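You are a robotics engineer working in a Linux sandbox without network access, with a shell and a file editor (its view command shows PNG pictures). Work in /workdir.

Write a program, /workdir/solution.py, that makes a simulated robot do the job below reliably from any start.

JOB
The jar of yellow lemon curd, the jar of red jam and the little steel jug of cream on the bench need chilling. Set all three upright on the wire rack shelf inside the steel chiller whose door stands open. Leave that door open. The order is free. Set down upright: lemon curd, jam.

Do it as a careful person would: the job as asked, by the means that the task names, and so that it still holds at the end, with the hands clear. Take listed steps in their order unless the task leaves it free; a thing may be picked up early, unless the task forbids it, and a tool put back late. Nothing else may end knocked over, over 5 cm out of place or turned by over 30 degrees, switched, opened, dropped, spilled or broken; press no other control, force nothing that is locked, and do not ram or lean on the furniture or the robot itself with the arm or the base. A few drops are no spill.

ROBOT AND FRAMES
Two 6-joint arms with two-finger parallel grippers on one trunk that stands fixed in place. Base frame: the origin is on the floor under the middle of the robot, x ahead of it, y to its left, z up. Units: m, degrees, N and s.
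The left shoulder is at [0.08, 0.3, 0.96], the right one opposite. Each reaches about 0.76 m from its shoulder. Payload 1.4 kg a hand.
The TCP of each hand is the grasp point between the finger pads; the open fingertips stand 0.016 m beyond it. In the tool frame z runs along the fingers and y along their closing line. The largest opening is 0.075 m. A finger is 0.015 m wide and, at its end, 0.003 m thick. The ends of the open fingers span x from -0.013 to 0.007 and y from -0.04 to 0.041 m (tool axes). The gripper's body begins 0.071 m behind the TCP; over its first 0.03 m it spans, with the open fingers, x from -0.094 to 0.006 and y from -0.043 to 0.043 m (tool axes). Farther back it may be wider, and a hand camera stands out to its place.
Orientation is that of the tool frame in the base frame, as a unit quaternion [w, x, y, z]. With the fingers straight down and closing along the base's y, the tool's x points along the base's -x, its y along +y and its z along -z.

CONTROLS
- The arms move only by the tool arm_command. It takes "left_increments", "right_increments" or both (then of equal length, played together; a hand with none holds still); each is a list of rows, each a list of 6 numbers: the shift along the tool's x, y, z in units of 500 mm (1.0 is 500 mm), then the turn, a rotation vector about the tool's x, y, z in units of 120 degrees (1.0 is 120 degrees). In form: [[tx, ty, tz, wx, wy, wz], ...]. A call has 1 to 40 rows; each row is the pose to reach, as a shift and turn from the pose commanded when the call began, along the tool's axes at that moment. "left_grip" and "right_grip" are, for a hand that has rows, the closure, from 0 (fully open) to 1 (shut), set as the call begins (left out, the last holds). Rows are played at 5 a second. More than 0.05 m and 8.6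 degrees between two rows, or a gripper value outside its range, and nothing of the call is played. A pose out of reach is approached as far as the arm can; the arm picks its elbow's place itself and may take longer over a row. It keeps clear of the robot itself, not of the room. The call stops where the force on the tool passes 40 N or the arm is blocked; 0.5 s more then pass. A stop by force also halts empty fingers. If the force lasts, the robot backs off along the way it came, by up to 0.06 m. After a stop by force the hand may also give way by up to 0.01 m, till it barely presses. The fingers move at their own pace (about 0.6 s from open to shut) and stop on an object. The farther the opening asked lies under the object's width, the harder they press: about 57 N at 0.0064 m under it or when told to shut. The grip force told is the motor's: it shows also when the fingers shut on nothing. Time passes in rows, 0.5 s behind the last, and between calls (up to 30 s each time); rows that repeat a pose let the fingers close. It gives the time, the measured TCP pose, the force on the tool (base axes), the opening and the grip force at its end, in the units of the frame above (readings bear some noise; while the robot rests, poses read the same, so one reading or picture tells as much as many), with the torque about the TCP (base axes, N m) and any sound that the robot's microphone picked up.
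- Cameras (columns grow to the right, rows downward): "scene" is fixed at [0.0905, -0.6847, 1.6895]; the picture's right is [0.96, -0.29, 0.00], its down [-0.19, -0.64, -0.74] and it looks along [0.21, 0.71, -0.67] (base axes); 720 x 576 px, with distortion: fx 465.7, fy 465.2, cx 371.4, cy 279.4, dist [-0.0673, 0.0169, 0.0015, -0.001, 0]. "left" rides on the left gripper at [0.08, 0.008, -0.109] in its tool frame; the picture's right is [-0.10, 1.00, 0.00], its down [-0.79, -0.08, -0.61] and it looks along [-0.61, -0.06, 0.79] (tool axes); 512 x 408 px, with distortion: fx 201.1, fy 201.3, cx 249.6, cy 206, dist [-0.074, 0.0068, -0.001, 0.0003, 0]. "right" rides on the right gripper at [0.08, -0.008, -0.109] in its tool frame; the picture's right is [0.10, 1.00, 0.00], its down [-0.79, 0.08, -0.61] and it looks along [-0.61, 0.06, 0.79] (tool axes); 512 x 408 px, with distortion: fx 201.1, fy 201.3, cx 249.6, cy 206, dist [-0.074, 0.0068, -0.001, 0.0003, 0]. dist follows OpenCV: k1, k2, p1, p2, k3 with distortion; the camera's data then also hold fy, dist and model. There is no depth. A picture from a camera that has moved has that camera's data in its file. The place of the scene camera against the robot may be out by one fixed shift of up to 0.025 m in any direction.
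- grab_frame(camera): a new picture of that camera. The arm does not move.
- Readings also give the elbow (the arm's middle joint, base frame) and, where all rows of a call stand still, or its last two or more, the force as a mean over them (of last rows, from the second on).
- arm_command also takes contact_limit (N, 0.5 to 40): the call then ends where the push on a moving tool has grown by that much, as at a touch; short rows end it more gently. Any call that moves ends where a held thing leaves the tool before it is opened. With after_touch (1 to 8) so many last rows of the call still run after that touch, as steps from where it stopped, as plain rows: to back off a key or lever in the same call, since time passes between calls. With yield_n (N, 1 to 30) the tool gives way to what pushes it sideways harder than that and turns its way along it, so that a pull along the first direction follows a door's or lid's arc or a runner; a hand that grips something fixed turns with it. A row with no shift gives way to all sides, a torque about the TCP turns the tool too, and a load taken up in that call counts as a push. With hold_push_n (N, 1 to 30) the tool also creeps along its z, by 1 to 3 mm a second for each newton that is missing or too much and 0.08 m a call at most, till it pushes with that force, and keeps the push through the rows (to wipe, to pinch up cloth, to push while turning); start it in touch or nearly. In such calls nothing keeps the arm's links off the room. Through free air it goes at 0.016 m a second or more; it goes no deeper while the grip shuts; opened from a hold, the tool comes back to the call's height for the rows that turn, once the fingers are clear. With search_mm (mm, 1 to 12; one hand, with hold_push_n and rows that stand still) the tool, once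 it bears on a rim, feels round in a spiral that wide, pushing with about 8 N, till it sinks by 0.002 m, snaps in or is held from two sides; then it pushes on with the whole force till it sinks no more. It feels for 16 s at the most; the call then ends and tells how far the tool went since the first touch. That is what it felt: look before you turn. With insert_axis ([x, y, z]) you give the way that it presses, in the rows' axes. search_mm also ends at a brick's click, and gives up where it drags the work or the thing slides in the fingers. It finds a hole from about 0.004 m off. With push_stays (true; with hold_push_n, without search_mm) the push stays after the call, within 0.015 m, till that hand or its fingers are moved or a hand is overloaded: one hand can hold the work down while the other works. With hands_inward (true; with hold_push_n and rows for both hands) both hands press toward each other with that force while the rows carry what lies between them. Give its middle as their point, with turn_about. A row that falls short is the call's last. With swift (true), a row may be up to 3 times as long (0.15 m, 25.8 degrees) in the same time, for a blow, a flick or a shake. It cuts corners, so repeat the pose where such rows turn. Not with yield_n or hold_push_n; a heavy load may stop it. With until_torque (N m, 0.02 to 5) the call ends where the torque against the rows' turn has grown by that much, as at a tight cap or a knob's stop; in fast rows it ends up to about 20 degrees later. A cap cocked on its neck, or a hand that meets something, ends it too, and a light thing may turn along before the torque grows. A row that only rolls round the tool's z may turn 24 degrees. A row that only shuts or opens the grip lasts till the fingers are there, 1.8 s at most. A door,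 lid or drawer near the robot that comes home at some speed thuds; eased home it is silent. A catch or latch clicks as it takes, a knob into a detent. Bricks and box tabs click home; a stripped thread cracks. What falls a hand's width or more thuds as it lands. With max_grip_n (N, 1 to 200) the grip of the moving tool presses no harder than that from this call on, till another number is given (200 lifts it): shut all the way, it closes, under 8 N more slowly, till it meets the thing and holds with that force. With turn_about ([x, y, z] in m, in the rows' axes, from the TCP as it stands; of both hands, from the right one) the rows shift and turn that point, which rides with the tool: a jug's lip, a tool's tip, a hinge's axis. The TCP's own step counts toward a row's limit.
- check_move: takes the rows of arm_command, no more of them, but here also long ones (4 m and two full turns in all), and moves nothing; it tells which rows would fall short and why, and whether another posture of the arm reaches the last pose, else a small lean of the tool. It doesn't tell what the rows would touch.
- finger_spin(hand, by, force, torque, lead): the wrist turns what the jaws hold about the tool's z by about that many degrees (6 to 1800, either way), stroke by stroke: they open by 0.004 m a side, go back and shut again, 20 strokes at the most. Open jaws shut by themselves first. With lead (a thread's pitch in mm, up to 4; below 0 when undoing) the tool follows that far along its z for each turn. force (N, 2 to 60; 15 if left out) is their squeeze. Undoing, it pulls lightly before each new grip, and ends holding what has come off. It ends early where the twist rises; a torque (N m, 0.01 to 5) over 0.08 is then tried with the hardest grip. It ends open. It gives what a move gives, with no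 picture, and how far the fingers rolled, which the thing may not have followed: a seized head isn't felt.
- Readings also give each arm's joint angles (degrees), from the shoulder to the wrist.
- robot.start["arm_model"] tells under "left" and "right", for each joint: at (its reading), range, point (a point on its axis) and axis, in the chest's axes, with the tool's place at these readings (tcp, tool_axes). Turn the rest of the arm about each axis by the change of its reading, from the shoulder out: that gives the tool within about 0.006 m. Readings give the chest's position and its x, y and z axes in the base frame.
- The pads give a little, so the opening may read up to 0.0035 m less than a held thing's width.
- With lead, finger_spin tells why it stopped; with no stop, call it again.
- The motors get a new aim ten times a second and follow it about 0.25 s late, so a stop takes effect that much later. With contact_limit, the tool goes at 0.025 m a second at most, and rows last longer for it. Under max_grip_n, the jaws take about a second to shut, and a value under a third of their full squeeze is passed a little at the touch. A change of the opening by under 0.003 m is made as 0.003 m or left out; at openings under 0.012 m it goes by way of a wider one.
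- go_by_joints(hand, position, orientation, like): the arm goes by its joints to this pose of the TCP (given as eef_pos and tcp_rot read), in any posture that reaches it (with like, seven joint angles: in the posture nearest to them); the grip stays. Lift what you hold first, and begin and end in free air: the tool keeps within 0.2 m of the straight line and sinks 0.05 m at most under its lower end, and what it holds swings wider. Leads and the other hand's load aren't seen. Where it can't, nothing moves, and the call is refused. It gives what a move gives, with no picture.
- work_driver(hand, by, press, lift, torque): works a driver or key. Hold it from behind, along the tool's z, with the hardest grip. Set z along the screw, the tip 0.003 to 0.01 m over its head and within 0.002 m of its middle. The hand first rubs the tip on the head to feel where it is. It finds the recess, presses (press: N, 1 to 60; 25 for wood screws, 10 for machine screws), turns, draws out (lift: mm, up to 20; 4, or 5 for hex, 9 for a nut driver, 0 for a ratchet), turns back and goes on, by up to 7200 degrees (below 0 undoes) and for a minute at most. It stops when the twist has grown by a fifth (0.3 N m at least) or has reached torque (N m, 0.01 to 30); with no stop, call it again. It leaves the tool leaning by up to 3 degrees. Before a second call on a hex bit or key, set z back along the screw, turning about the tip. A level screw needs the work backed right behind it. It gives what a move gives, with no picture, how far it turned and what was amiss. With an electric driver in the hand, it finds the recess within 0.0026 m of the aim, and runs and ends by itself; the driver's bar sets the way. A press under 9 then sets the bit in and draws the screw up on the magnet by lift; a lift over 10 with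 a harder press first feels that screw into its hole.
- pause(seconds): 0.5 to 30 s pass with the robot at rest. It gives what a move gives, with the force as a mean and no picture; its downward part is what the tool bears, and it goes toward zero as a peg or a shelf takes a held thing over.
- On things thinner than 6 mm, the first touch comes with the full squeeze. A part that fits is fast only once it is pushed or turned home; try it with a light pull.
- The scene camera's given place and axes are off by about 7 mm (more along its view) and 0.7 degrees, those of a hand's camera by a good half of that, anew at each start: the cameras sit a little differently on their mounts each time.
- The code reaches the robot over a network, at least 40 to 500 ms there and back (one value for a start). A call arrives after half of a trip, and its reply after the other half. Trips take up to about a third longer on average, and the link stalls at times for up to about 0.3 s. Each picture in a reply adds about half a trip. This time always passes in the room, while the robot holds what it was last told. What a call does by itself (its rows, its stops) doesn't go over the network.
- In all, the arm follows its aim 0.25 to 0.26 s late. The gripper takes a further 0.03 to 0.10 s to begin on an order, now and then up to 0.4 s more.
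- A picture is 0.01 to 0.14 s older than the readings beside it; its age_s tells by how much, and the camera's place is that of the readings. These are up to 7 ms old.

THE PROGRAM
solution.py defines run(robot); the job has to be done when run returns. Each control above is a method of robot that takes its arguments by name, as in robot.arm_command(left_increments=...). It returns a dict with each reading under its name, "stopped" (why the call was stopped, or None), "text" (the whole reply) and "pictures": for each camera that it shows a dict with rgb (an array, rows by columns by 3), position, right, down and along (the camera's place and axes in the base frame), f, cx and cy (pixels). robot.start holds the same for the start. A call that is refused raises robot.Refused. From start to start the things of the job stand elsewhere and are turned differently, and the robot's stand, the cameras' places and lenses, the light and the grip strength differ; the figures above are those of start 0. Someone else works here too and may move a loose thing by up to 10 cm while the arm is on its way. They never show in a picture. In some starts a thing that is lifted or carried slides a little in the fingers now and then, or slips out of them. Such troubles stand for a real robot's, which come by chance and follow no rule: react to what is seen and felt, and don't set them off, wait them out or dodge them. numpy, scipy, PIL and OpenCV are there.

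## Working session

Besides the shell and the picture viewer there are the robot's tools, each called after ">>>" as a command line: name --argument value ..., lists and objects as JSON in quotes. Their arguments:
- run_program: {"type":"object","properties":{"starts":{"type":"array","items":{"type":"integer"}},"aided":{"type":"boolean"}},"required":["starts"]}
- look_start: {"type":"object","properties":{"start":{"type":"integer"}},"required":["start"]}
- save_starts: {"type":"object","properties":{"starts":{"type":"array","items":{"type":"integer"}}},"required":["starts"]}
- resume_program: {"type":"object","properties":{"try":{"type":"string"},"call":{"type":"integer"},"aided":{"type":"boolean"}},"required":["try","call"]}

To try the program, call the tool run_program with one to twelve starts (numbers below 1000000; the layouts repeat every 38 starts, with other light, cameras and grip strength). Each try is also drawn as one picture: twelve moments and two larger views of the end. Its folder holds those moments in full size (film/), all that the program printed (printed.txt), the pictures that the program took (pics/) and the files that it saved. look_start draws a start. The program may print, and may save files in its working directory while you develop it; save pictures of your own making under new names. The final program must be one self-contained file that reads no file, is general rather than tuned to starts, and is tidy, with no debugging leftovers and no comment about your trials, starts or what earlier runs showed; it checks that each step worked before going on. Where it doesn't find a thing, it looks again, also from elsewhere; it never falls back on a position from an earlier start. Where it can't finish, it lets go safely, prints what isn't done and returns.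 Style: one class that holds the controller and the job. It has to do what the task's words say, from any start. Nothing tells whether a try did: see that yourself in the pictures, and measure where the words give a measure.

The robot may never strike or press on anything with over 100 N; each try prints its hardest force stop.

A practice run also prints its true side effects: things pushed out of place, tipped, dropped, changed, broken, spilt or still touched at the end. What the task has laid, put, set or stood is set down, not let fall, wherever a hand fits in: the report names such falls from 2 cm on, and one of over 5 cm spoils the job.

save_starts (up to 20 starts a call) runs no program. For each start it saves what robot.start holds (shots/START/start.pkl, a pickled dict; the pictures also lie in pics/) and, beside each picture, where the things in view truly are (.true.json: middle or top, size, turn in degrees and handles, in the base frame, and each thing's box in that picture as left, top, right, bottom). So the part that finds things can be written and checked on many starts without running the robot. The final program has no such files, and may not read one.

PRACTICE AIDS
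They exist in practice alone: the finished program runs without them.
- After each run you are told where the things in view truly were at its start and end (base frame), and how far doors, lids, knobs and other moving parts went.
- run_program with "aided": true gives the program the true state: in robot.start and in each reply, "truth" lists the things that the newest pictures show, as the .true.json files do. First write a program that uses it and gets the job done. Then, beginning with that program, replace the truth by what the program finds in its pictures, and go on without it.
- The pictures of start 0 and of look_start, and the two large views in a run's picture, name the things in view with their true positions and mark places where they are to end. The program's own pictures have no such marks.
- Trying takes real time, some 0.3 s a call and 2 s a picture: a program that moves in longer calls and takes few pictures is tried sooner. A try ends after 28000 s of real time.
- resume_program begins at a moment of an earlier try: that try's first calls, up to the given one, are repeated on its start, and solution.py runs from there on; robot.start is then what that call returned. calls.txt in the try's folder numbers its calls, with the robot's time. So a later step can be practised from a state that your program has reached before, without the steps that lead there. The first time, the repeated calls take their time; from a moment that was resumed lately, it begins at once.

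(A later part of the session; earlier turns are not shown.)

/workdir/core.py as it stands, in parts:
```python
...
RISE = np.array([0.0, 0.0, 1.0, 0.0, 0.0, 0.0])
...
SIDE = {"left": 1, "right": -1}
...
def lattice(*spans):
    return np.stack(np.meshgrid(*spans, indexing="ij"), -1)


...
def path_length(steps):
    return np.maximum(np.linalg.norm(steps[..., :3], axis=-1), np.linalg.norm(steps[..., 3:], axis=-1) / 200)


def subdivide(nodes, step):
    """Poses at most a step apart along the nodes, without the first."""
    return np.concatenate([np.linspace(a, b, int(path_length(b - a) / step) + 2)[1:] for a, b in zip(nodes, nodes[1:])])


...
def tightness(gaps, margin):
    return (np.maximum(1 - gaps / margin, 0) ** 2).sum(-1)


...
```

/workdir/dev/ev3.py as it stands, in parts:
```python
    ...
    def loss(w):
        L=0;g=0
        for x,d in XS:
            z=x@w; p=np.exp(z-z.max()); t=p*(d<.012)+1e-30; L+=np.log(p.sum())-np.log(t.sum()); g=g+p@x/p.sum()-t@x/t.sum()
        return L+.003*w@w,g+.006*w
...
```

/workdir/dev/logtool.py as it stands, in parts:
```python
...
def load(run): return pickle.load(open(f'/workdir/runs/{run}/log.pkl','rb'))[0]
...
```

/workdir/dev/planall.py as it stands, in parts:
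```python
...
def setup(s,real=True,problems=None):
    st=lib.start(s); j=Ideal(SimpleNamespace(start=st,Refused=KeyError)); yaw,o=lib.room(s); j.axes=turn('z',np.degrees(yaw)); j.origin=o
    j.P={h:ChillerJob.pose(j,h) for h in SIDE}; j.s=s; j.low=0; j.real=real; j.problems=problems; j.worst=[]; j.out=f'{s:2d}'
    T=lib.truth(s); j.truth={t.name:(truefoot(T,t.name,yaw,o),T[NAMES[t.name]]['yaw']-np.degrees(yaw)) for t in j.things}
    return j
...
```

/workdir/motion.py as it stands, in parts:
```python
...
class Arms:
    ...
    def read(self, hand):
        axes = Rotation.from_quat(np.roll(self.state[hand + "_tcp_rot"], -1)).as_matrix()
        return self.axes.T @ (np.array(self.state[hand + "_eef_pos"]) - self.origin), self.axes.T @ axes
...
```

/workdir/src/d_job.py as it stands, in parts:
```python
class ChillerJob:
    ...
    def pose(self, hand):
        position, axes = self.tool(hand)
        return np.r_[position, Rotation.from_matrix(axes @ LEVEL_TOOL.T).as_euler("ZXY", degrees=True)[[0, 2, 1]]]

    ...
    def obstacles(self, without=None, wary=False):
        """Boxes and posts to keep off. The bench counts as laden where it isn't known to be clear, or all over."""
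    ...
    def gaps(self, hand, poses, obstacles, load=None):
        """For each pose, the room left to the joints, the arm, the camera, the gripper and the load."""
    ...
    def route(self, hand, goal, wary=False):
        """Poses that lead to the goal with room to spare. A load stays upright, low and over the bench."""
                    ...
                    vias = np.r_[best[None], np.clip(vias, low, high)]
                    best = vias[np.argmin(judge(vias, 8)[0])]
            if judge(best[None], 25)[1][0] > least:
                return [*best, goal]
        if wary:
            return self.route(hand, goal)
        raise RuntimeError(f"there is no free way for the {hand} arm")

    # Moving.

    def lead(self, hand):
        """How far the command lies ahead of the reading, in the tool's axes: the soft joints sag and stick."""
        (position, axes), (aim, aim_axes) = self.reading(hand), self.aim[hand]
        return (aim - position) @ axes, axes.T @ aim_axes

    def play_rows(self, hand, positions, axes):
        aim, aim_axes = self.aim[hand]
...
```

```bash
cd /workdir && sed -n 520,600p src/d_job.py; cat dev/tail.py dev/run_dev.py dev/run_final.py dev/routes.py dev/planall.py build.py
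```

```text
    def shift(self):
        """Has a close look at the thing that is next and, if the plan still holds then, moves it."""
        move = self.plan()
        thing, hand, planned = move.thing, move.hand, move.thing.foot
        thing.tries += 0.1
        self.employ(hand)
        outlook = self.choose_outlook(hand, thing.foot + 0.6 * thing.shape.height * UP, move.grip[3])[1]
        self.travel(hand, outlook, wary=True)
        self.survey()
        if thing.foot is None or np.linalg.norm(thing.foot - planned) > 0.04:
            return
        move = self.plan(thing)
        if move.hand == hand and move.thing is thing:
            self.pick(hand, thing, move.grip)
            self.put(hand, move.target)
            self.locate([self.look(hand)], thing)
            if not thing.seen:
                raise RuntimeError(f"the {thing.name} is not seen where it was set down")

    def waiting(self):
        return [thing for thing in self.things if thing.foot is not None and not thing.on_rack]

    def get_ready(self):
        self.find_room()
        for hand in SIDE:
            self.rest[hand] = self.choose_rest(hand)
            self.step_clear(hand)
            self.park(hand)
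        self.survey((0.01, 0.045))

    def advance(self):
        """Moves one more thing or, if none is left on the bench, gets the hands clear and checks the whole."""
        self.look_around()
        if self.waiting():
            self.shift()
        else:
            self.park(self.busy)
            self.survey()
            self.finished = not self.waiting()

    def let_go(self):
        """Sets a thing that is still held down where it is, and gets the hand clear."""
        hand, pose = self.busy, self.pose(self.busy)
        if self.held:
            pose[2] = (RACK if pose[2] > RACK and pose[0] > 0.03 else BENCH) + self.held.shape.grip_height
            self.way_out, self.held.seen = backed_off(pose, 0.085) + 0.01 * RISE, False
            self.set_down(hand, pose)
        self.grip(hand, 0.0)
        self.withdraw(hand)
        self.park(hand)

    def attempt(self, step, times=1):
        """Whether the step has worked within so many tries."""
        for _ in range(times):
            try:
                step()
                return True
            except (RuntimeError, self.robot.Refused) as trouble:
                print(f"Trouble: {trouble}.")
        return False

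    def work(self):
        if self.attempt(self.get_ready, 3):
            for _ in range(ROUNDS):
                if self.finished or not (self.attempt(self.advance) or self.attempt(self.recover, 3)):
                    break
            if not self.finished:
                self.attempt(self.let_go, 3)
        for thing in self.things:
            if not (thing.on_rack and thing.seen):
                print(f"Not done: the {thing.name} has not been seen to stand on the rack.")


import pickle, time, traceback
TRUE = {'lemon curd': 'lemon curd jar', 'jam': 'strawberry jam jar', 'jug': 'little milk jug'}
def mm(v): return '(' + ' '.join(f'{x * 1e3:.0f}' for x in np.ravel(v)) + ')'


class Dev(ChillerJob):
    def setup(self):
        self.log = []; self.T = {}; self.calls = []; self.lines = []; self.now = {}
        self.note(self.robot.start); self.frame()
    def frame(self):
        d = self.T.get('blast chiller door')
        if d and not hasattr(self, 'tyaw'):
            pv = np.array(d['pivot']); v = pv[:2] - np.array(d['centre'][:2])
            self.tyaw = round(np.degrees(np.arctan2(v[1], v[0]) - np.arctan2(.017, .247)) / 5) * 5
            self.torigin = (pv + turn('z', self.tyaw) @ [0.037, -0.246, 0]) * [1, 1, 0]
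    def say(self, *a, loud=False):
        line = f"{self.state['time_s']:.0f} " + ' '.join(str(x) for x in a); self.lines.append(line)
        if loud: print(line)
    def note(self, r):
        now = {t['name']: t for t in r.get('truth') or []}
        for n, t in now.items():
            old = self.T.get(n)
            if old and 'centre' in t and not (self.held and TRUE[self.held.name] == n):
                d = np.subtract(t['centre'], old['centre'])
                if np.abs(d).max() > 0.004 and not (t['centre'][2] > 1.06 > old['centre'][2]) and not (n in TRUE.values() and old['centre'][2] > 1.06):
                    self.say('MOVED', n[:18], mm(d @ turn('z', getattr(self, 'tyaw', 0))), 'tilt', t.get('tilt'), self.stage(), loud=True)
        self.T.update(now); self.frame(); return now
    def truth(self, name, T=None):
        t = (T or self.T).get(TRUE[name])
        if t is None or not hasattr(self, 'tyaw'): return None
        c = np.array(t['centre']); c[2] -= SHAPES[name].height / 2
        if name == 'jug': c -= 0.0095 * np.array([np.cos(np.radians(t['yaw'])), np.sin(np.radians(t['yaw'])), 0])
        return (c - self.torigin) @ turn('z', self.tyaw), t['yaw'] - self.tyaw, t['tilt']
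    def picture(self, camera):
        r = self.robot.grab_frame(camera=camera); self.now = self.note(r); self.last = r['pictures'][camera]
        return self.last
    def record(self, camera, view):
        p = {k: v for k, v in self.last.items() if k != 'rgb'}; p['png'] = cv2.imencode('.png', self.last['rgb'])[1]
        self.log.append(dict(camera=camera, picture=p, position=view.position, axes=view.axes, fitted=view.fitted, free=np.packbits(view.free), stage=self.stage(),
            poses={h: self.pose(h) for h in SIDE}, opening={h: self.opening(h) for h in SIDE}, bias=dict(self.bias), room=(self.axes, self.origin), held=self.held and self.held.name, mount=self.mount,
            grip=self.held and self.held.grip, truth={n: self.truth(n) for n in TRUE}, fresh=[n for n in TRUE if TRUE[n] in self.now], belief={t.name: (t.foot, t.handle) for t in self.things}, time=self.state['time_s']))
    def stage(self):
        return (['end'] + [f.name for f in traceback.extract_stack() if f.name in ('survey', 'pick', 'approach', 'put', 'work', 'recover', 'shift', 'set_down', 'withdraw', 'park', 'step_clear')])[-1]
    def look(self, hand, *a, **k):
        before = self.bias[hand]
        view = super().look(hand, *a, **k); self.record(hand, view)
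        self.say(f'#{len(self.log) - 1} look', self.stage(), hand, view.fitted, mm(self.bias[hand][0] - before[0]), Rotation.from_matrix(before[1].T @ self.bias[hand][1]).as_rotvec(degrees=True).round(1), loud=not view.fitted)
        return view
    def look_from_above(self):
        view = super().look_from_above(); self.record('scene', view); return view
    def compare(self, thing, what, limit):
        t = self.truth(thing.name)
        if thing.foot is None: return self.say(what, thing.name, 'LOST', loud=True)
        if t is None: return self.say(what, thing.name, thing.foot.round(3))
        e = thing.foot - t[0]; h = (thing.handle - t[1] + 180) % 360 - 180 if thing.shape is JUG and not thing.on_rack else 0
        self.say(what, thing.name, mm(e), f'handle {h:.0f}' if h else '', f'tilt {t[2]}' if t[2] else '', loud=TRUE[thing.name] in self.now and (np.abs(e).max() > limit or abs(h) > 25 and what == 'close'))
    def survey(self, *a):
        super().survey(*a)
        for thing in self.things: self.compare(thing, 'survey', 0.02)
    def look_closely(self, hand, thing):
        ok = super().look_closely(hand, thing); self.compare(thing, 'close', 0.008); return ok
    def measure_sag(self, hand):
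        sag = super().measure_sag(hand); t = self.truth(self.held.name)
        self.say('sag', self.held.name, mm(sag), t and (mm(foot_under(self.held.shape, self.pose(hand)) - t[0]), t[2]), loud=abs(sag) > 0.006); return sag
    def grip(self, hand, closure):
        super().grip(hand, closure); self.say('grip', closure, self.opening(hand), self.pose(hand).round(3))
    def plan(self, first=None):
        m = super().plan(first)
        self.say(f"PLAN {m.thing.name} {m.hand[0]} {m.risk:.2f} {mm(m.grip[:2])} h{m.grip[3]:.0f} p{m.grip[4]:.0f} -> {'rack' if m.target[2] > RACK else 'RELAY'} {mm(m.target[1])} h{m.target[3]:.0f}", loud=bool(first) and (m.risk > 0.4 or m.target[2] < RACK)); return m
    def route(self, hand, goal, wary=False):
        r = super().route(hand, goal, wary)
        g = self.gaps(hand, subdivide([self.pose(hand), *r], 0.01), self.obstacles(self.held), self.held).min(0)
        self.say('route', self.stage(), hand, mm(g), np.array(r).round(2).tolist()); return r
    def send(self, hand, poses, lead):
        try:
            super().send(hand, poses, lead)
        finally:
            self.calls.append((self.state['time_s'], hand, self.stage(), poses[-1], self.pose(hand), lead[0], self.opening(hand), self.state[hand + '_contact_force'], self.held and self.held.name))
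            self.slip_pose = poses[-1]
            extra = [l for l in self.state['text'].split('\n') if 'out of reach' in l or l.startswith('heard')]
            if extra or self.state['stopped']: self.say('TEXT', self.stage(), (self.state['stopped'] or '')[15:60], mm(poses[-1][:3]), [l[:12] + l[l.find('('):][:60] for l in extra], loud=True)


def run(robot):
    np.set_printoptions(suppress=True, linewidth=200)
    job = Dev(robot); job.setup()
    try:
        job.work()
    finally:
        job.say('END', f'cpu {time.process_time():.0f}', loud=True)
        pickle.dump((job.log, job.calls), open('log.pkl', 'wb')); open('log.txt', 'w').write('\n'.join(job.lines) + '\n')


def run(robot):
    ChillerJob(robot).work()
from planall import *
P=pickle.load(open('/tmp/problems.pkl','rb')); a,step=int(sys.argv[1]),int(sys.argv[2])
j=setup(1); R=[]; t0=time.time()
for k,(s,h,goal,wary,poses,things,held,clear,axes,origin) in list(enumerate(P))[a::step]:
    j.P,j.things,j.clear_to,j.axes,j.origin=poses,things,clear,axes,origin; j.busy=h; j.held=next((t for t in things if t.name==held),None); j.worst=[]
    try: r=j.route(h,goal,wary)
    except RuntimeError: print(k,s,h,held,'no way'); continue
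    g,part,ends=j.worst[-1]; L=path_length(np.diff([poses[h],*r],axis=0)).sum()/max(path_length(goal-poses[h]),.1)
    R.append((g,min(ends,.03)-g,L,bool(held)))
    if min(ends,.03)-g>0.012: print(k,s,h,held,f'gap {g*1e3:.0f} part {part} ends {ends*1e3:.0f}')
R=np.array(R)
for held in (0,1):
    r=R[R[:,3]==held]; print('held',held,len(r),'gap pct',np.percentile(r[:,0]*1e3,[0,5,25,50]).round(),'loss',np.percentile(r[:,1]*1e3,[50,75,95,100]).round(),'len',np.percentile(r[:,2],[50,95]).round(2))
print((time.time()-t0)/len(R),'s each')
import sys,time,pickle,copy; sys.path.insert(0,'/workdir')
from core import *
import lib
from t2 import truefoot,NAMES
np.set_printoptions(suppress=True,linewidth=200,precision=3)
class Ideal(ChillerJob):
    def calibrate(self,h): return None
    def pose(self,h): return self.P[h].copy()
    def follow(self,h,n,*a): self.P[h]=np.array(n[-1]); self.low=min(self.low,0)
    def settle(self,h,g,*a): self.P[h]=np.array(g)
    def send(self,h,p,l): self.P[h]=np.array(p[-1])
    def grip(self,h,c): pass
    def opening(self,h): return self.now.shape.grip_width
    def find_room(self): pass
    def survey(self,*a):
        self.clear_to=min([t.foot[1]-.05 for t in self.things if not t.on_rack]+[self.clear_to or 0])
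    def look(self,*a): pass
    def locate(self,v,t): t.seen=True
    def look_closely(self,h,t): return True
    def measure_sag(self,h): return 0.002
    def route(self,h,goal,wary=False):
        if self.problems is not None: self.problems.append(copy.deepcopy((self.s,h,goal,wary,self.P,self.things,self.held and self.held.name,self.clear_to,self.axes,self.origin)))
        r=super().route(h,goal,wary) if self.real else [goal]
        if self.real:
            g=self.gaps(h,subdivide([self.P[h],*r],.005),self.obstacles(self.held),self.held); self.worst.append((g.min(),g.min(0).argmin(),min(g[0].min(),g[-1].min())))
        return r
    def pick(self,h,t,grip):
        self.now=t; self.g=self.gaps(h,grip[None],self.obstacles(t)).min(); super().pick(h,t,grip)
    def put(self,h,target):
        t=self.held; m=self.move; g2=self.gaps(h,target[None],self.obstacles(t)).min()
        self.out+=f' | {t.name[:3]} {h[0]} {m.risk:.2f} h{m.grip[3]:.0f} p{m.grip[4]:.0f} g{self.g*1e3:.0f} {"" if target[2]>RACK else "RELAY"}y{target[1]:.2f} h{target[3]:.0f} g{g2*1e3:.0f}'
        super().put(h,target)
    def plan(self,first=None): self.move=super().plan(first); return self.move
def setup(s,real=True,problems=None):
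    st=lib.start(s); j=Ideal(SimpleNamespace(start=st,Refused=KeyError)); yaw,o=lib.room(s); j.axes=turn('z',np.degrees(yaw)); j.origin=o
    j.P={h:ChillerJob.pose(j,h) for h in SIDE}; j.s=s; j.low=0; j.real=real; j.problems=problems; j.worst=[]; j.out=f'{s:2d}'
    T=lib.truth(s); j.truth={t.name:(truefoot(T,t.name,yaw,o),T[NAMES[t.name]]['yaw']-np.degrees(yaw)) for t in j.things}
    return j
def play(j):
    j.get_ready_survey=j.survey; j.survey=lambda *a:None; j.get_ready(); del j.survey
    for t in j.things: t.foot,t.handle=j.truth[t.name]
    j.survey()
    for _ in range(7):
        if j.finished: break
        j.attempt(j.advance)
if __name__=='__main__':
  real=sys.argv[1]=='real'; problems=[]
  for s in [int(a) for a in sys.argv[2:]] or lib.STARTS:
    t0=time.time(); j=setup(s,real,problems); play(j)
    print(j.out,'' if j.finished else 'UNFINISHED',*([f'routes {min(j.worst)[0]*1e3:.0f}/{min(j.worst)[1]}/{min(j.worst)[2]*1e3:.0f}'] if real else []),f'{time.time()-t0:.0f}s',flush=True)
  if len(sys.argv)==2: pickle.dump(problems,open('/tmp/problems.pkl','wb'))
import sys,glob
src=''.join(open(f).read() for f in sorted(glob.glob('/workdir/src/*.py')))
mode=sys.argv[1]
parts={'truth':['tail','tail_truth','run_truth'],'dev':['tail','run_dev'],'final':['run_final']}[mode]
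open('/workdir/core.py','w').write(src)
open('/workdir/solution.py','w').write(src+''.join(open(f'/workdir/dev/{p}.py').read() for p in parts))
```

```bash
cd /workdir && cat src/b_vision.py src/c_things.py
```

```text
# Fitting a camera to the known edges of the furniture.

STEP, BRIGHT, DARK = 0, 1, 2
SOLIDS = np.array([
    [[0.002, -0.248, 0.922], [0.44, -0.222, 1.398]], [[0.002, 0.222, 0.922], [0.44, 0.248, 1.398]],
    [[0.002, -0.248, 1.292], [0.44, 0.248, 1.398]], [[0.002, -0.248, 0.922], [0.44, 0.248, 0.948]],
    [[0.012, -0.826, 0.922], [0.5, -0.337, 1.29]], [[0.033, -0.827, 0.922], [0.5, -0.333, 1.397]],
    [[-0.53, 0.217, 0.923], [-0.038, 0.244, 1.286]], [[-0.128, -2.0, 0.0], [0.6, 0.3, 0.897]]])
SWITCHES = {"green": np.array([-0.005, -0.17, 1.346]), "red": np.array([0.025, -0.75, 1.346])}


def line_points(start, end, count, kind=STEP):
    """Rows [point, direction, kind] along a straight edge."""
    start, way = np.array(start, float), np.subtract(end, start)
    return [(*(start + (i + 0.5) / count * way), *(way / np.linalg.norm(way)), kind) for i in range(count)]


def furniture_edges():
    rows = []

    def line(start, end, weight, kind=STEP):
        count = max(2, round(np.linalg.norm(np.subtract(end, start)) * weight / 0.016))
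        rows.extend(line_points(start, end, count, kind))

    fronts = [(0.0, -0.25, 0.25, 0.921, 1.40, 1), (0.0, -0.22, 0.22, 0.95, 1.291, 1),  # chiller and its opening
              (-0.002, -0.034, 0.034, 1.3325, 1.3575, 3), (0.028, -0.614, -0.546, 1.3325, 1.3575, 3),  # displays
              (0.03, -0.83, -0.33, 1.293, 1.40, 1),  # prover: panel, door and window
              (0.01, -0.828, -0.332, 0.922, 1.288, 1), (0.01, -0.78, -0.38, 0.96, 1.25, 1)]
    for x, right, left, low, high, weight in fronts:
        corners = [(x, right, low), (x, left, low), (x, left, high), (x, right, high)]
        for start, end in zip(corners, corners[1:] + corners[:1]):
            line(start, end, weight)
    for x, y in ((0.0, -0.25), (0.0, 0.25), (0.03, -0.33)):  # tops of the cabinets
        line((x, y, 1.40), (x + 0.44, y, 1.40), 0.5)
    for z in (0.922, 1.288):  # open door
        line((-0.035, 0.212, z), (-0.533, 0.212, z), 0.3)
    line((BENCH_EDGE, 0.25, BENCH), (BENCH_EDGE, -1.0, BENCH), 0.7)
    line((0.014, -0.215, 1.0565), (0.014, 0.215, 1.0565), 1, BRIGHT)  # front wire of the rack
    for radius, count in ((0.0745, 24), (0.0495, 16), (0.0245, 8)):  # fan guard
        for angle in np.arange(count) * 2 * np.pi / count:
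            cos, sin = np.cos(angle), np.sin(angle)
            rows.append((0.398, radius * cos, 1.18 + radius * sin, 0, -sin, cos, DARK))
    return np.array(rows)


def finger_edges():
    """Edges of the open fingers in the tool frame."""
    lines = [((0.006, 0.0396, 0.015), (0.006, 0.0439, -0.008), 8), ((0.006, 0.0445, -0.012), (0.006, 0.0569, -0.042), 10),
             ((-0.0128, 0.0375, 0.008), (-0.041, 0.0375, -0.035), 12)]
    return np.array([row for mirror in ([1, 1, 1], [1, -1, 1]) for start, end, count in lines
                     for row in line_points(np.multiply(start, mirror), np.multiply(end, mirror), count)])


EDGES, FINGER_EDGES = furniture_edges(), finger_edges()


def camera_pose(picture):
    left, _, right = np.linalg.svd(np.array([picture["right"], picture["down"], picture["along"]]).T)
    return np.array(picture["position"], float), left @ right


def make_view(picture, position, axes):
    shade = np.log(cv2.GaussianBlur(picture["rgb"].astype(np.float32), (0, 0), 0.7) + 14)
    return SimpleNamespace(
        shade=shade, grey=shade.mean(2), free=np.ones(shade.shape[:2], np.uint8), position=position, axes=axes,
        focal=np.array([picture["f"], picture["fy"]]), centre=np.array([picture["cx"], picture["cy"]]),
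        dist=np.array(picture["dist"], float))


def placed_at(view, position, axes):
    return SimpleNamespace(**{**vars(view), "position": position, "axes": axes})


def moved(view, change, pivot):
    """The view shifted by change[:3] and turned about the pivot by change[3:]."""
    spin = Rotation.from_rotvec(change[3:]).as_matrix()
    return placed_at(view, pivot + change[:3] + spin @ (view.position - pivot), spin @ view.axes)


def project(view, points):
    local = (points - view.position) @ view.axes
    depth = np.maximum(local[..., 2], 1e-3)
    x, y = local[..., 0] / depth, local[..., 1] / depth
    k1, k2, p1, p2, k3 = view.dist
    r2 = np.minimum(x * x + y * y, 5.0)
    gain = 1 + r2 * (k1 + r2 * (k2 + r2 * k3))
    bent = [x * gain + 2 * p1 * x * y + p2 * (r2 + 2 * x * x), y * gain + 2 * p2 * x * y + p1 * (r2 + 2 * y * y)]
    return np.stack(bent, -1) * view.focal + view.centre


def ray(view, pixel):
    matrix = np.array([[view.focal[0], 0, view.centre[0]], [0, view.focal[1], view.centre[1]], [0, 0, 1]])
    flat = cv2.undistortPoints(np.reshape(pixel, (1, 1, 2)).astype(float), matrix, view.dist)
    return view.axes @ np.r_[flat.ravel(), 1]


def lookup(image, pixels, order=0):
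    return map_coordinates(image, [pixels[..., 1], pixels[..., 0]], order=order)


def in_sight(view, points):
    """Which points lie in the picture, hidden neither by furniture nor by what is masked."""
    pixels = project(view, points)
    height, width = view.grey.shape
    seen = ((points - view.position) @ view.axes[:, 2] > 0.02) & (pixels.min(-1) > 3)
    seen &= (pixels[..., 0] < width - 4) & (pixels[..., 1] < height - 4) & (lookup(view.free, pixels) > 0)
    way = (view.position - points)[..., None, :] + 1e-9
    near, far = (SOLIDS[:, 0] - points[..., None, :]) / way, (SOLIDS[:, 1] - points[..., None, :]) / way
    enter, leave = np.minimum(near, far).max(-1), np.maximum(near, far).min(-1)
    return seen & ~((enter < leave) & (leave > 0) & (enter < 1)).any(-1)


def mask(view, corners, border=0):
    """Hides the hull of these points from all that reads the view."""
    corners = corners[(corners - view.position) @ view.axes[:, 2] > 0.02]
    if len(corners) > 2:
        hull = cv2.convexHull(np.clip(project(view, corners), -3000, 3000).round().astype(np.int32))
        view.free = cv2.fillConvexPoly(view.free.copy(), hull, 0)
        if border:
            cv2.polylines(view.free, [hull], True, 0, 2 * border)


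def mask_own_hand(view, tcp, axes, opening):
    half = opening / 2
    parts = [[(x, y, z) for x in (-0.094, 0.006) for y in (-0.045, 0.045) for z in (-0.063, -0.09)],
             [(x, y, z) for x in (-0.075, -0.012) for y in (-0.032, 0.032) for z in (-0.09, -0.15)]]
    for sign in (-1, 1):
        parts.append([(x, sign * y, z) for x in (-0.094, 0.006) for y in (half, half + 0.027) for z in (-0.046, -0.07)]
                     + [(x, sign * y, 0.016) for x in (-0.008, 0.006) for y in (half, half + 0.003)])
    for corners in parts:
        mask(view, tcp + np.array(corners) @ axes.T, 4)


def mask_balls(view, centres, radii):
    depths = (centres - view.position) @ view.axes[:, 2]
    for pixel, radius, depth in zip(project(view, centres), radii, depths):
        if depth > radius and np.abs(pixel).max() < 2000:
            cv2.circle(view.free, pixel.round().astype(int).tolist(), int(view.focal[0] * radius / depth) + 2, 0, -1)


def edge_profiles(view, edges, reach):
    """For each edge point: its pixel, its normal, and the picture's edges along that normal by half pixels."""
    pixels = project(view, edges[:, :3])
    tangent = project(view, edges[:, :3] + 1e-3 * edges[:, 3:6]) - pixels
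    tangent /= np.linalg.norm(tangent, axis=1, keepdims=True) + 1e-9
    normal = tangent[:, ::-1] * [-1, 1]
    spots = pixels[:, None] + np.arange(-reach - 3, reach + 3.1, 0.5)[:, None] * normal[:, None]
    spots = np.clip(spots, 3, np.array(view.grey.shape[::-1]) - 4)
    strip = np.mean([lookup(view.grey, spots + slide * tangent[:, None], 1) for slide in (-2.4, -0.8, 0.8, 2.4)], 0)
    middle, before, after = strip[:, 6:-6], strip[:, 1:-11], strip[:, 11:-1]
    kind = edges[:, 6:7]
    answer = np.select([kind == BRIGHT, kind == DARK],
                       [middle - np.maximum(before, after), np.minimum(before, after) - middle],
                       np.abs(strip[:, 8:-4] - strip[:, 4:-8]))
    answer = np.maximum(answer - 0.02, 0) * lookup(view.free, spots[:, 6:-6])
    return pixels, normal, (answer >= maximum_filter1d(answer, 5, axis=1)) * answer / (answer + 0.06)


def widen(peaks, sigma):
    reach = int(5 * sigma) + 1
    padded = np.pad(peaks, ((0, 0), (reach, reach)))
    wide = np.zeros_like(peaks)
    for shift in range(2 * reach + 1):
        weight = np.exp(-0.5 * ((shift - reach) * 0.5 / sigma) ** 2)
        np.maximum(wide, padded[:, shift:shift + peaks.shape[1]] * weight, out=wide)
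    return wide


def register(view, pivot, spread, rng, edges=None):
    """The change of the view that lays the edges best on the picture, how well they match, and their number.

    The spread tells how far the view may be off. Without edges, those of the furniture in sight are used.
    """
    change = np.zeros(6)
    for reach, blurs, scale in ((40, (6, 4, 3, 2, 1.5), 1.0), (14, (2, 1.5, 1.2), 0.25), (6, (1.0, 0.8, 0.8), 0.08)):
        now, coarse = moved(view, change, pivot), scale == 1
        seen = EDGES[in_sight(now, EDGES[:, :3])] if edges is None else edges
        if len(seen) < 30:
            return np.zeros(6), 0.0, 0
        pixels, normal, peaks = edge_profiles(now, seen, reach)
        nudged = [project(moved(view, change + 1e-4 * unit, pivot), seen[:, :3]) for unit in np.eye(6)]
        slope = ((np.array(nudged) - pixels) * normal).sum(-1) / 1e-4
        tries = rng.normal(size=(4000 if coarse else 1000, 6)) * spread * scale
        tries[0] = 0
        for blur in blurs:
            wide = widen(peaks, blur)
            wide -= wide.mean(1, keepdims=True) * coarse
            index = np.clip(np.rint(2 * (tries @ slope + reach)).astype(int), 0, wide.shape[1] - 1)
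            score = wide[np.arange(len(seen)), index].sum(1) - (((change + tries) / spread) ** 2).sum(1)
            best = tries[np.argsort(-score)[:40 if coarse else 10]]
            firmness = np.diag((0.4 * spread) ** -2) + slope @ slope.T / len(seen) / (0.35 * blur) ** 2
            scatter = rng.normal(size=(len(best) * 50, 6)) @ np.linalg.cholesky(np.linalg.inv(firmness)).T
            tries = np.concatenate([best, np.repeat(best, 50, 0) + scatter])
        change = change + best[0]
    return change, score.max() / len(seen), len(seen)


# Finding the chiller and the things.

BINS = 12
SURE = 0.15
HANDLE_TURNS = np.arange(0.0, 360.0, 6.0)


def ramp(value, low, high):
    return np.clip((value - low) / (high - low), 0, 1)


def add_features(view):
    """Adds to the view its edges by direction, sharp and widened, and its maps of colours."""
    y, x = np.mgrid[-5:6, -5:6]
    answers = []
    for angle in np.arange(BINS) * np.pi / BINS:
        along, across = x * np.cos(angle) + y * np.sin(angle), y * np.cos(angle) - x * np.sin(angle)
        kernel = across * np.exp(-0.5 * (across / 0.8) ** 2 - 0.5 * (along / 1.8) ** 2)
        slopes = cv2.filter2D(view.shade, -1, 2 * kernel / np.abs(kernel).sum())
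        answers.append(np.sqrt((slopes ** 2).mean(2)))
    answers = np.array(answers)
    answers = np.maximum(answers - 1.3 * np.roll(answers, BINS // 2, 0) - 0.012, 0)
    view.sharp = np.sqrt(answers / (answers + 0.25))
    wide = [cv2.GaussianBlur(cv2.dilate(layer, np.ones((3, 3))), (0, 0), 0.8) for layer in answers / (answers + 0.05)]
    view.wide = np.array([layer - cv2.blur(layer, (21, 21)) for layer in wide])
    red, green, blue = view.shade.transpose(2, 0, 1)
    ruddy, warm = red - green, green - blue
    ruddy, warm = ruddy - np.median(ruddy), warm - np.median(warm)
    view.gold = ramp(warm, 0.15, 0.4) * ramp(ruddy, 0.0, 0.08) * ramp(ruddy, 0.55, 0.4)
    view.red = ramp(ruddy, 0.25, 0.5) * ramp(warm, 0.3, 0.1)
    view.green = ramp(ruddy, -0.25, -0.5)
    view.yellow = ramp(warm, 0.3, 0.6) * ramp(ruddy, 0.2, 0.1)
    return view


def edge_answer(view, layers, points, tangents, order=0):
    """How strongly the picture shows edges of these directions at these points."""
    pixels = project(view, points)
    heading = project(view, points + 1e-3 * tangents) - pixels
    bins = np.rint(np.arctan2(heading[..., 1], heading[..., 0]) / np.pi * BINS) % BINS
    return map_coordinates(layers, [bins, pixels[..., 1], pixels[..., 0]], order=order) * lookup(view.free, pixels)


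def find_chiller(picture, rng):
    """The axes and origin of the room in the base frame and the picture's view in the room, or None."""
    position, axes = camera_pose(picture)
    view = add_features(make_view(picture, position, axes))
    edges = EDGES[EDGES[:, 6] == STEP]
    guesses = []
    for colour, switch in SWITCHES.items():
        _, _, stats, centres = cv2.connectedComponentsWithStats((getattr(view, colour) > 0.9).astype(np.uint8))
        for area, pixel in zip(stats[1:, 4], centres[1:]):
            way = ray(view, pixel)
            for drop in np.arange(-0.03, 0.031, 0.01):
                distance = (switch[2] + drop - position[2]) / way[2]
                if not (distance > 0.1 and 1e-4 < area * (distance / view.focal[0]) ** 2 < 1.2e-3):
                    continue
                for spin in turn("z", np.arange(-90, 90, 2.0)[:, None]):
                    guess = placed_at(view, switch - spin @ (distance * way), spin @ axes)
                    if guess.position[0] < 0.15:
                        guesses.append((edge_answer(guess, view.wide, edges[:, :3], edges[:, 3:6]).sum(), guess))
    fits = []
    for _, guess in sorted(guesses, key=lambda pair: -pair[0])[:4]:
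        change, match, count = register(guess, SWITCHES["green"], np.array([0.015] * 3 + [0.012, 0.012, 0.025]), rng)
        if match > 0.25:
            fits.append((match * count, moved(guess, change, SWITCHES["green"])))
    if not fits:
        return None
    view = max(fits, key=lambda pair: pair[0])[1]
    spin = axes @ view.axes.T
    room = turn("z", np.degrees(np.arctan2(spin[1, 0] - spin[0, 1], spin[0, 0] + spin[1, 1])))
    return room, (position - room @ view.position) * [1, 1, 0], view


def around(view, feet, radius, height, angle):
    """Points on upright circles about the feet, at angles from the side that faces the camera."""
    to_camera = view.position - feet
    angle = np.arctan2(to_camera[:, 1], to_camera[:, 0])[:, None] + angle
    outward = np.stack([np.cos(angle), np.sin(angle), 0 * angle], -1)
    return feet[:, None] + np.reshape(radius, (-1, 1)) * outward + np.reshape(height, (-1, 1)) * UP, outward


def outline(view, shape, feet):
    """Points and directions of the edges that an upright thing shows if it stands at these feet."""
    distance = np.linalg.norm((view.position - feet)[:, :2], axis=1, keepdims=True)
    points, tangents = [], []
    for r0, z0, r1, z1, count in shape.walls:
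        radius = np.linspace(r0, r1, count)
        for side in (-1, 1):
            grazing = side * np.arccos(np.minimum(radius / distance, 1))
            wall, outward = around(view, feet, radius, np.linspace(z0, z1, count), grazing)
            points.append(wall)
            tangents.append(UP + outward * (r1 - r0) / (z1 - z0))
    for radius, height, is_top, count in shape.rims:
        angle = np.linspace(-1.25, 1.25, count)
        if is_top and view.position[2] > feet[:, 2].mean() + height + 0.01:
            angle = np.r_[angle, angle + np.pi]
        rim, outward = around(view, feet, radius, height, angle)
        points.append(rim)
        tangents.append(np.cross(UP, outward))
    return np.concatenate(points, 1), np.concatenate(tangents, 1)


def likeness(view, name, feet):
    """For each foot, how much the view speaks for the named thing standing there (or, below 0, against it)."""
    shape = SHAPES[name]
    points, tangents = outline(view, shape, feet)
    seen = np.repeat(in_sight(view, points[:, ::2]), 2, 1)
    score = (edge_answer(view, view.wide, points, tangents) * seen).mean(1)
    height, angle = lattice(np.linspace(0.01, 0.055, 5), np.linspace(-0.9, 0.9, 5)).reshape(-1, 2).T
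    body, outward = around(view, feet, shape.radius - 0.003, height, angle)
    if shape is JUG:  # bright steel shows upright streaks, and nothing across them
        upright = edge_answer(view, view.sharp, body, UP).mean(1)
        across = edge_answer(view, view.sharp, body, np.cross(UP, outward)).mean(1)
        return score + (0.45 * upright - 0.3 * across - 0.22) * seen.mean(1)
    lid = around(view, feet, 0.0325, 0.103 + height / 6, angle)[0]
    filling = view.red if name == "jam" else np.maximum(view.yellow, view.green)
    colour = np.sqrt(lookup(view.gold, project(view, lid)).mean(1) * lookup(filling, project(view, body)).mean(1))
    return score + (0.6 * colour - 0.36) * seen.mean(1)


def search(views, name, level, low, high):
    """The feet on this level, between two values of y, where the thing has room, and what the views say of each."""
    depths = np.arange(-0.12, 0.1, 0.003) if level == BENCH else np.arange(0.025, 0.2, 0.003)
    feet = lattice(depths, np.arange(low, high, 0.003), [level])[:, :, 0]
    roomy = box_distance(feet + 0.045 * UP, FURNITURE) > SHAPES[name].radius - 0.01
    total = 0
    for view in views:
        score = np.full(roomy.shape, -1.0)
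        score[roomy] = likeness(view, name, feet[roomy])
        total = total + 0.4 * score + 0.6 * maximum_filter(score, 5)
    return feet[roomy], total[roomy]


def sharpen(view, shape, foot, reach, lowest=0.0):
    """The foot near this one whose outline, from the lowest height on, lies best on the view's edges."""
    toward = (foot - view.position) * [1, 1, 0] / np.linalg.norm((foot - view.position)[:2])
    axes = np.array([toward, np.cross(UP, toward), UP]) * np.reshape(reach, (3, 1))
    best = np.zeros(3)
    for layers, size in ((view.wide, 1.0), (view.sharp, 0.35), (view.sharp, 0.1)):
        steps = best + lattice(*[np.linspace(-size, size, 11)] * 3).reshape(-1, 3)
        points, tangents = outline(view, shape, foot + steps @ axes)
        middle = points[len(points) // 2]
        used = in_sight(view, middle) & (middle[:, 2] > foot[2] + best @ axes[:, 2] + lowest - 1e-3)
        score = edge_answer(view, layers, points[:, used], tangents[:, used], 1).sum(1) / max(used.sum(), 25)
        best = steps[np.argmax(score - 0.03 * (steps ** 2).sum(1))]
    return foot + best @ axes


def handle_votes(view, foot):
    """For each of HANDLE_TURNS, how much the view speaks for the jug's handle pointing that way."""
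    outward = turn("z", HANDLE_TURNS[:, None])[:, None, :, 0]
    bends = foot + HANDLE[:, :1] * outward + HANDLE[:, 1:] * UP
    tangents = np.repeat(np.diff(bends, axis=1), 2, 1)
    points = np.repeat(bends[:, :-1], 2, 1) + np.tile([[0.25], [0.75]], (len(HANDLE) - 1, 1)) * tangents
    to_camera = (view.position - points) / np.linalg.norm(view.position - points, axis=-1, keepdims=True)
    sight = points + np.arange(0, 0.08, 0.008)[:, None, None, None] * to_camera
    behind = post_distance(sight, [(*foot[:2], 0.025, foot[2] + JUG.height)]).min(0) < 0
    answer = edge_answer(view, view.wide, points, tangents * 100) - 0.1
    return (answer * (in_sight(view, points) & ~behind)).mean(1)


def hide(view, shape, foot):
    """Masks a thing in the view."""
    ring = around(view, foot[None], 1.0, 0.0, np.arange(12) * np.pi / 6)[1][0]
    levels = [(radius, z) for r0, z0, r1, z1, _ in shape.walls for radius, z in ((r0, z0), (r1, z1))]
    mask(view, np.concatenate([foot + radius * ring + z * UP for radius, z in levels + [(shape.radius, 0)]]), 1)
```

```bash
cd /workdir && ls -la /tmp/problems.pkl && python build.py dev && (python dev/routes.py 0 4 > /tmp/r0.txt 2>&1 & python dev/routes.py 1 4 > /tmp/r1.txt 2>&1; wait; cat /tmp/r0.txt /tmp/r1.txt)
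```

```text
-rw-r--r-- 1 agent agent 722513 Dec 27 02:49 /tmp/problems.pkl
4 0 left jam no way
held 0 98 gap pct [ 4. 24. 30. 35.] loss [-5. -0.  0. 11.] len [1.05 2.8 ]
held 1 33 gap pct [-2. 13. 16. 22.] loss [0. 0. 0. 1.] len [1.04 1.28]
0.2357025219283941 s each
53 4 left jam no way
held 0 95 gap pct [ 4. 21. 30. 35.] loss [-5. -0.  0.  6.] len [1.03 2.09]
held 1 36 gap pct [12. 14. 15. 23.] loss [0. 0. 0. 0.] len [1.07 1.27]
0.2289176351241483 s each
```

```bash
cd /workdir && cat > dev/r1.py <<'E'
from planall import *
P=pickle.load(open('/tmp/problems.pkl','rb')); print(len(P))
j=setup(1)
for k in map(int,sys.argv[1:]):
    s,h,goal,wary,poses,things,held,clear,axes,origin=P[k]
    j.P,j.things,j.clear_to,j.axes,j.origin=poses,things,clear,axes,origin; j.busy=h; j.held=next((t for t in things if t.name==held),None); j.worst=[]
    print(s,h,held,'from',poses[h],'to',goal,[(t.name,t.foot) for t in things], 'shoulder',(np.array([.06,.3*SIDE[h],.96])-origin)@axes, 'yaw',np.degrees(np.arctan2(axes[1,0],axes[0,0])))
    line=np.linspace(poses[h],goal,12)
    print((j.gaps(h,line,j.obstacles(j.held),j.held)*1e3).round())
E
python dev/r1.py 4 53
```

```text
527
0 left jam from [-0.048 -0.255  1.03   0.     6.     0.   ] to [-0.063  0.125  1.176  0.     2.     0.   ] [('lemon curd', array([-0.084, -0.008,  0.9  ])), ('jam', array([-0.038, -0.255,  0.9  ])), ('jug', array([-0.064, -0.111,  0.9  ]))] shoulder [-0.37  0.11  0.96] yaw 0.0
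[[ 67.  64.  50.  32.   8.]
 [ 73.  92.  61.  33.   9.]
 [ 79.  69.  72.  35.  -0.]
 [ 87.  38.  64.  49.  10.]
 [ 97.   9.  67.  54.  23.]
 [110. -16.  56.  62.   0.]
 [114. -33.  43.  71.  -5.]
 [112. -41.  43.  82.   8.]
 [114. -34.  56.  93.  21.]
 [119. -13.  77. 101.  32.]
 [126.  21.  96.  66.  37.]
 [127.  51.  61.  31.  44.]]
4 left jam from [ -0.077  -0.242   1.03  -24.      2.      0.   ] to [ -0.063   0.044   1.176 -18.      2.      0.   ] [('lemon curd', array([-0.065,  0.033,  0.9  ])), ('jam', array([-0.067, -0.242,  0.9  ])), ('jug', array([-0.069, -0.094,  0.9  ]))] shoulder [-0.37  0.11  0.96] yaw 0.0
[[122.  76.  51.  50.  11.]
 [113.  49.  59.  55.  36.]
 [106.  23.  63.  60.  17.]
 [102.   0.  59.  60.  10.]
 [ 99. -19.  63.  62.  23.]
 [ 99. -33.  73.  67.  36.]
 [101. -41.  74.  74.  38.]
 [105. -42.  66.  82.  20.]
 [111. -34.  64.  92.  21.]
 [118. -19.  69. 102.  34.]
 [126.   2.  79.  97.  39.]
 [132.  27.  94.  85.  44.]]
```

```bash
cd /workdir && cat > dev/r2.py <<'E'
from planall import *
P=pickle.load(open('/tmp/problems.pkl','rb'))
j=setup(1)
for k in map(int,sys.argv[1:]):
    s,h,goal,wary,poses,things,held,clear,axes,origin=P[k]
    j.P,j.things,j.clear_to,j.axes,j.origin=poses,things,clear,axes,origin; j.busy=h; j.held=next((t for t in things if t.name==held),None); j.worst=[]
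    for y in np.linspace(poses[h][1],goal[1],8):
        G=lattice(np.arange(-.12,.04,.02),[y],np.arange(1.03,1.32,.025),np.arange(-60,61,10.),[3.],[0.]).reshape(-1,6)
        g=j.gaps(h,G,j.obstacles(j.held),j.held); m=g.min(1)
        for lim in (20,40,60):
            ok=(np.abs(G[:,3]-goal[3])<=lim); b=np.argmax(np.where(ok,m,-1)); print(lim,G[b,:4],(m[b]*1e3).round(),end=' | ')
        print()
E
python dev/r2.py 4 53
```

```text
20 [ -0.12   -0.255   1.105 -10.   ] 69.0 | 40 [ -0.12   -0.255   1.105 -10.   ] 69.0 | 60 [ -0.12   -0.255   1.105 -10.   ] 69.0 | 
20 [-0.1   -0.201  1.105  0.   ] 51.0 | 40 [-0.1   -0.201  1.105  0.   ] 51.0 | 60 [-0.1   -0.201  1.105  0.   ] 51.0 | 
20 [-0.06  -0.146  1.23  10.   ] 47.0 | 40 [-0.06  -0.146  1.23  10.   ] 47.0 | 60 [-0.06  -0.146  1.23  10.   ] 47.0 | 
20 [-0.04  -0.092  1.205 20.   ] 38.0 | 40 [-0.04  -0.092  1.205 20.   ] 38.0 | 60 [-0.04  -0.092  1.205 20.   ] 38.0 | 
20 [ 0.    -0.038  1.205 20.   ] 21.0 | 40 [-0.02  -0.038  1.205 30.   ] 30.0 | 60 [ -0.06   -0.038   1.18  -60.   ] 42.0 | 
20 [ -0.02    0.016   1.23  -20.   ] 22.0 | 40 [ -0.12    0.016   1.28  -40.   ] 57.0 | 60 [ -0.12    0.016   1.305 -50.   ] 62.0 | 
20 [ -0.12    0.071   1.305 -20.   ] 67.0 | 40 [ -0.12    0.071   1.305 -20.   ] 67.0 | 60 [ -0.12    0.071   1.305 -20.   ] 67.0 | 
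20 [-0.12   0.125  1.305  0.   ] 38.0 | 40 [-0.12   0.125  1.305  0.   ] 38.0 | 60 [-0.12   0.125  1.305  0.   ] 38.0 | 
20 [ -0.12   -0.242   1.28  -10.   ] 68.0 | 40 [ -0.12   -0.242   1.28  -10.   ] 68.0 | 60 [ -0.12   -0.242   1.28  -10.   ] 68.0 | 
20 [-0.1   -0.201  1.105  0.   ] 51.0 | 40 [-0.1   -0.201  1.105  0.   ] 51.0 | 60 [-0.1   -0.201  1.105  0.   ] 51.0 | 
20 [-0.06  -0.16   1.255  0.   ] 36.0 | 40 [-0.06  -0.16   1.205 10.   ] 44.0 | 60 [-0.06  -0.16   1.205 10.   ] 44.0 | 
20 [ 0.    -0.119  1.205  0.   ] 32.0 | 40 [-0.02  -0.119  1.205 10.   ] 41.0 | 60 [-0.02  -0.119  1.205 10.   ] 41.0 | 
20 [ 0.02  -0.079  1.18   0.   ] 20.0 | 40 [-0.02  -0.079  1.205 20.   ] 35.0 | 60 [-0.02  -0.079  1.205 20.   ] 35.0 | 
20 [  0.     -0.038   1.18  -30.   ] 20.0 | 40 [ -0.06   -0.038   1.255 -50.   ] 33.0 | 60 [ -0.06   -0.038   1.18  -60.   ] 42.0 | 
20 [ -0.02    0.003   1.205 -30.   ] 30.0 | 40 [ -0.12    0.003   1.305 -50.   ] 58.0 | 60 [ -0.12    0.003   1.305 -50.   ] 58.0 | 
20 [ -0.12    0.044   1.305 -30.   ] 63.0 | 40 [ -0.12    0.044   1.305 -30.   ] 63.0 | 60 [ -0.12    0.044   1.305 -30.   ] 63.0 | 
```

```bash
cd /workdir && cp -r src /tmp/src_v3 && python - <<'E'
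from dev.sub import *
src=open('src/d_job.py').read()
a=src.index('    def route(self'); b=src.index('    # Moving.')
new='''    def route(self, hand, goal, wary=False):
        """Poses that lead to the goal with room to spare. A load stays upright, low and over the bench."""
        ends, obstacles = np.array([self.pose(hand), goal]), self.obstacles(self.held, wary)
        margin, freedom, low, high = 0.045, np.array([1, 1, 1, 300, 300, 0]), -np.inf, np.inf
        if self.held:
            margin, freedom = 0.035, np.array([0.6, 1, 1, 300, 0, 0])
            low, high = ends.min(0) - [0.02, 0.05, 0, 30, 0, 0], ends.max(0) + [0.08, 0.05, 0, 30, 0, 0]
            high = np.maximum(high, low + 0.15 * RISE)

        def judge(vias, count):
            nodes = np.insert(vias, [0, vias.shape[1]], ends, axis=1)
            share = np.linspace(0, 1, count + 1)[1:, None]
            gaps = self.gaps(hand, nodes[:, :-1, None] * (1 - share) + nodes[:, 1:, None] * share, obstacles, self.held)
            short = tightness(gaps, margin)
            cost = (path_length(np.diff(nodes, axis=1)) * (1 + 30 * short.mean(-1))).sum(1) + 4 * short.max((1, 2)) ** 2
            return cost, gaps.min((1, 2, 3))

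        at_ends = self.gaps(hand, ends, obstacles, self.held).min()
        found = straight = np.linspace(*ends, 5)[None, 1:-1]
        for reach in (0.1, 0.15, 0.2, 0.1, 0.25):
            if judge(found, 12)[1].max() > (margin if found is straight else min(0.022, at_ends - 0.003)):
                break
            best = straight
            for spread in reach * np.array([1, 1, 0.7, 0.7, 0.5, 0.4, 0.3, 0.3, 0.2, 0.2, 0.1, 0.1]):
                noise = self.rng.normal(size=(50, 3, 6)) * self.rng.random((50, 3, 1)) ** 2
                noise += self.rng.normal(size=(50, 1, 6)) * self.rng.random((50, 3, 6)) ** 2
                vias = np.r_[best, np.clip(best + spread * freedom * noise, low, high)]
                best = vias[[np.argmin(judge(vias, 5)[0])]]
            found = np.r_[found, best]
        cost, least = judge(found, 20)
        if least[np.argmin(cost)] > min(0.005, at_ends - 0.004):
            return [*found[np.argmin(cost)], goal]
        if wary:
            return self.route(hand, goal)
        raise RuntimeError(f"there is no free way for the {hand} arm")

'''
open('src/d_job.py','w').write(src[:a]+new+src[b:])
E
python build.py dev && (python dev/routes.py 0 4 > /tmp/r0.txt 2>&1 & python dev/routes.py 1 4 > /tmp/r1.txt 2>&1; wait; cat /tmp/r0.txt /tmp/r1.txt)
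```

```text
held 0 98 gap pct [ 4. 24. 30. 35.] loss [-5. -0.  0.  6.] len [1.02 3.58]
held 1 34 gap pct [-2. 11. 14. 22.] loss [0. 0. 0. 0.] len [1.05 1.39]
0.2901093562444051 s each
held 0 95 gap pct [ 4. 20. 30. 35.] loss [-5. -0.  0.  1.] len [1.04 3.52]
held 1 37 gap pct [10. 12. 15. 23.] loss [0. 0. 0. 3.] len [1.06 1.4 ]
0.2877423492344943 s each
```

```bash
cd /workdir && cat > dev/routes.py <<'E'
from planall import *
P=pickle.load(open('/tmp/problems.pkl','rb')); a,step=int(sys.argv[1]),int(sys.argv[2])
j=setup(1); R=[]; t0=time.time()
for k,(s,h,goal,wary,poses,things,held,clear,axes,origin) in list(enumerate(P))[a::step]:
    j.P,j.things,j.clear_to,j.axes,j.origin=poses,things,clear,axes,origin; j.busy=h; j.held=next((t for t in things if t.name==held),None); j.worst=[]; t1=time.time()
    try: r=j.route(h,goal,wary)
    except RuntimeError: print(k,s,h,held,'no way'); continue
    G=j.gaps(h,subdivide([poses[h],poses[h],*r],.005),j.obstacles(j.held),j.held); ends=np.minimum(np.minimum(G[0],G[-1]),.03); loss=ends-G.min(0)
    L=path_length(np.diff([poses[h],*r],axis=0)).sum()-path_length(goal-poses[h])
    R.append((G.min(),loss.max(),L,bool(held)))
    if loss.max()>0.009 or L>.35: print(k,s,h,held,'gaps',(G.min(0)*1e3).round(),'ends',(ends*1e3).round(),f'extra {L:.2f} t {time.time()-t1:.1f}')
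R=np.array(R)
for held in (0,1):
    r=R[R[:,3]==held]; print('held',held,len(r),'gap pct',np.percentile(r[:,0]*1e3,[0,5,25,50]).round(),'loss',np.percentile(r[:,1]*1e3,[50,75,95,100]).round(),'len',np.percentile(r[:,2],[50,95]).round(2))
print((time.time()-t0)/len(R),'s each')
E
(python dev/routes.py 0 2 > /tmp/r0.txt 2>&1 & python dev/routes.py 1 2 > /tmp/r1.txt 2>&1; wait; cat /tmp/r0.txt /tmp/r1.txt)
```

```text
2 0 left None gaps [38. 31. 49. 41.] ends [30. 30. 30. 30.] extra 0.58 t 0.3
4 0 left jam gaps [29. 15. 50. 17.  8.] ends [30. 30. 30. 30.  8.] extra 0.15 t 0.4
66 5 left jam gaps [120.  12.  59.  25.  11.] ends [30. 27. 30. 30. 11.] extra 0.26 t 0.4
76 5 left None gaps [50. 33. 36. 38.] ends [30. 30. 30. 30.] extra 0.51 t 0.3
90 6 left None gaps [ 62.  61. 110.   4.] ends [30. 30. 30.  4.] extra 0.68 t 0.3
92 6 left None gaps [110.  65. 110.   4.] ends [30. 30. 30.  4.] extra 0.64 t 0.3
94 6 left None gaps [ 64.  50. 110.   4.] ends [30. 30. 30.  4.] extra 1.22 t 0.3
96 6 left None gaps [ 66.  64. 110.   4.] ends [30. 30. 30.  4.] extra 0.63 t 0.3
112 8 left None gaps [49. 34. 49. 50.] ends [30. 30. 30. 30.] extra 0.46 t 0.3
114 8 left jam gaps [100.  21.  46.  31.  11.] ends [30. 30. 30. 30. 11.] extra 0.29 t 0.4
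198 15 left None gaps [49. 36. 60. 74.] ends [30. 30. 30. 30.] extra 0.47 t 0.3
276 20 left None gaps [36. 26. 39. 31.] ends [30. 29. 30. 30.] extra 0.55 t 0.3
290 21 left None gaps [ 43.  65. 103.  48.] ends [30. 30. 30. 30.] extra 0.46 t 0.3
346 25 right None gaps [146.  42.  89.  35.] ends [30. 30. 30. 30.] extra 0.50 t 0.3
356 26 left None gaps [59. 32. 51. 45.] ends [30. 30. 30. 30.] extra 0.41 t 0.3
384 27 right None gaps [55. 41. 48. 30.] ends [30. 30. 30. 30.] extra 0.47 t 0.3
430 30 right None gaps [78. 41. 61. 34.] ends [30. 30. 30. 30.] extra 0.44 t 0.3
492 35 right None gaps [51. 36. 83. 31.] ends [30. 30. 30. 30.] extra 0.37 t 0.3
502 36 left None gaps [42. 36. 38. 54.] ends [30. 30. 30. 30.] extra 0.36 t 0.3
held 0 197 gap pct [ 0. 22. 27. 35.] loss [-5.  0.  0.  3.] len [0.01 0.46]
held 1 67 gap pct [-11.   6.  11.  20.] loss [ 0.  0.  2. 15.] len [0.02 0.17]
0.2887625612995841 s each
27 2 left None gaps [37. 27. 60. 74.] ends [30. 30. 30. 30.] extra 0.40 t 0.3
53 4 left jam gaps [122.  10.  51.  27.  11.] ends [30. 27. 30. 30. 11.] extra 0.26 t 0.4
73 5 left None gaps [27. 42. 37. 40.] ends [27. 30. 30. 30.] extra 0.39 t 0.3
273 20 right None gaps [91. 28. 50. 32.] ends [30. 30. 30. 30.] extra 0.92 t 0.3
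349 25 right None gaps [48. 43. 78. 30.] ends [30. 30. 30. 30.] extra 0.82 t 0.3
381 27 right None gaps [53. 33. 43. 38.] ends [30. 30. 30. 30.] extra 0.59 t 0.3
433 30 right None gaps [61. 41. 48. 34.] ends [30. 30. 30. 30.] extra 0.53 t 0.3
495 35 right None gaps [56. 55. 72. 35.] ends [30. 30. 30. 30.] extra 0.55 t 0.3
held 0 201 gap pct [ 4. 19. 27. 35.] loss [-5.  0.  0.  6.] len [0.01 0.22]
held 1 62 gap pct [ 9. 10. 11. 20.] loss [ 0.  0.  0. 17.] len [0.01 0.07]
0.2985498279673065 s each
```

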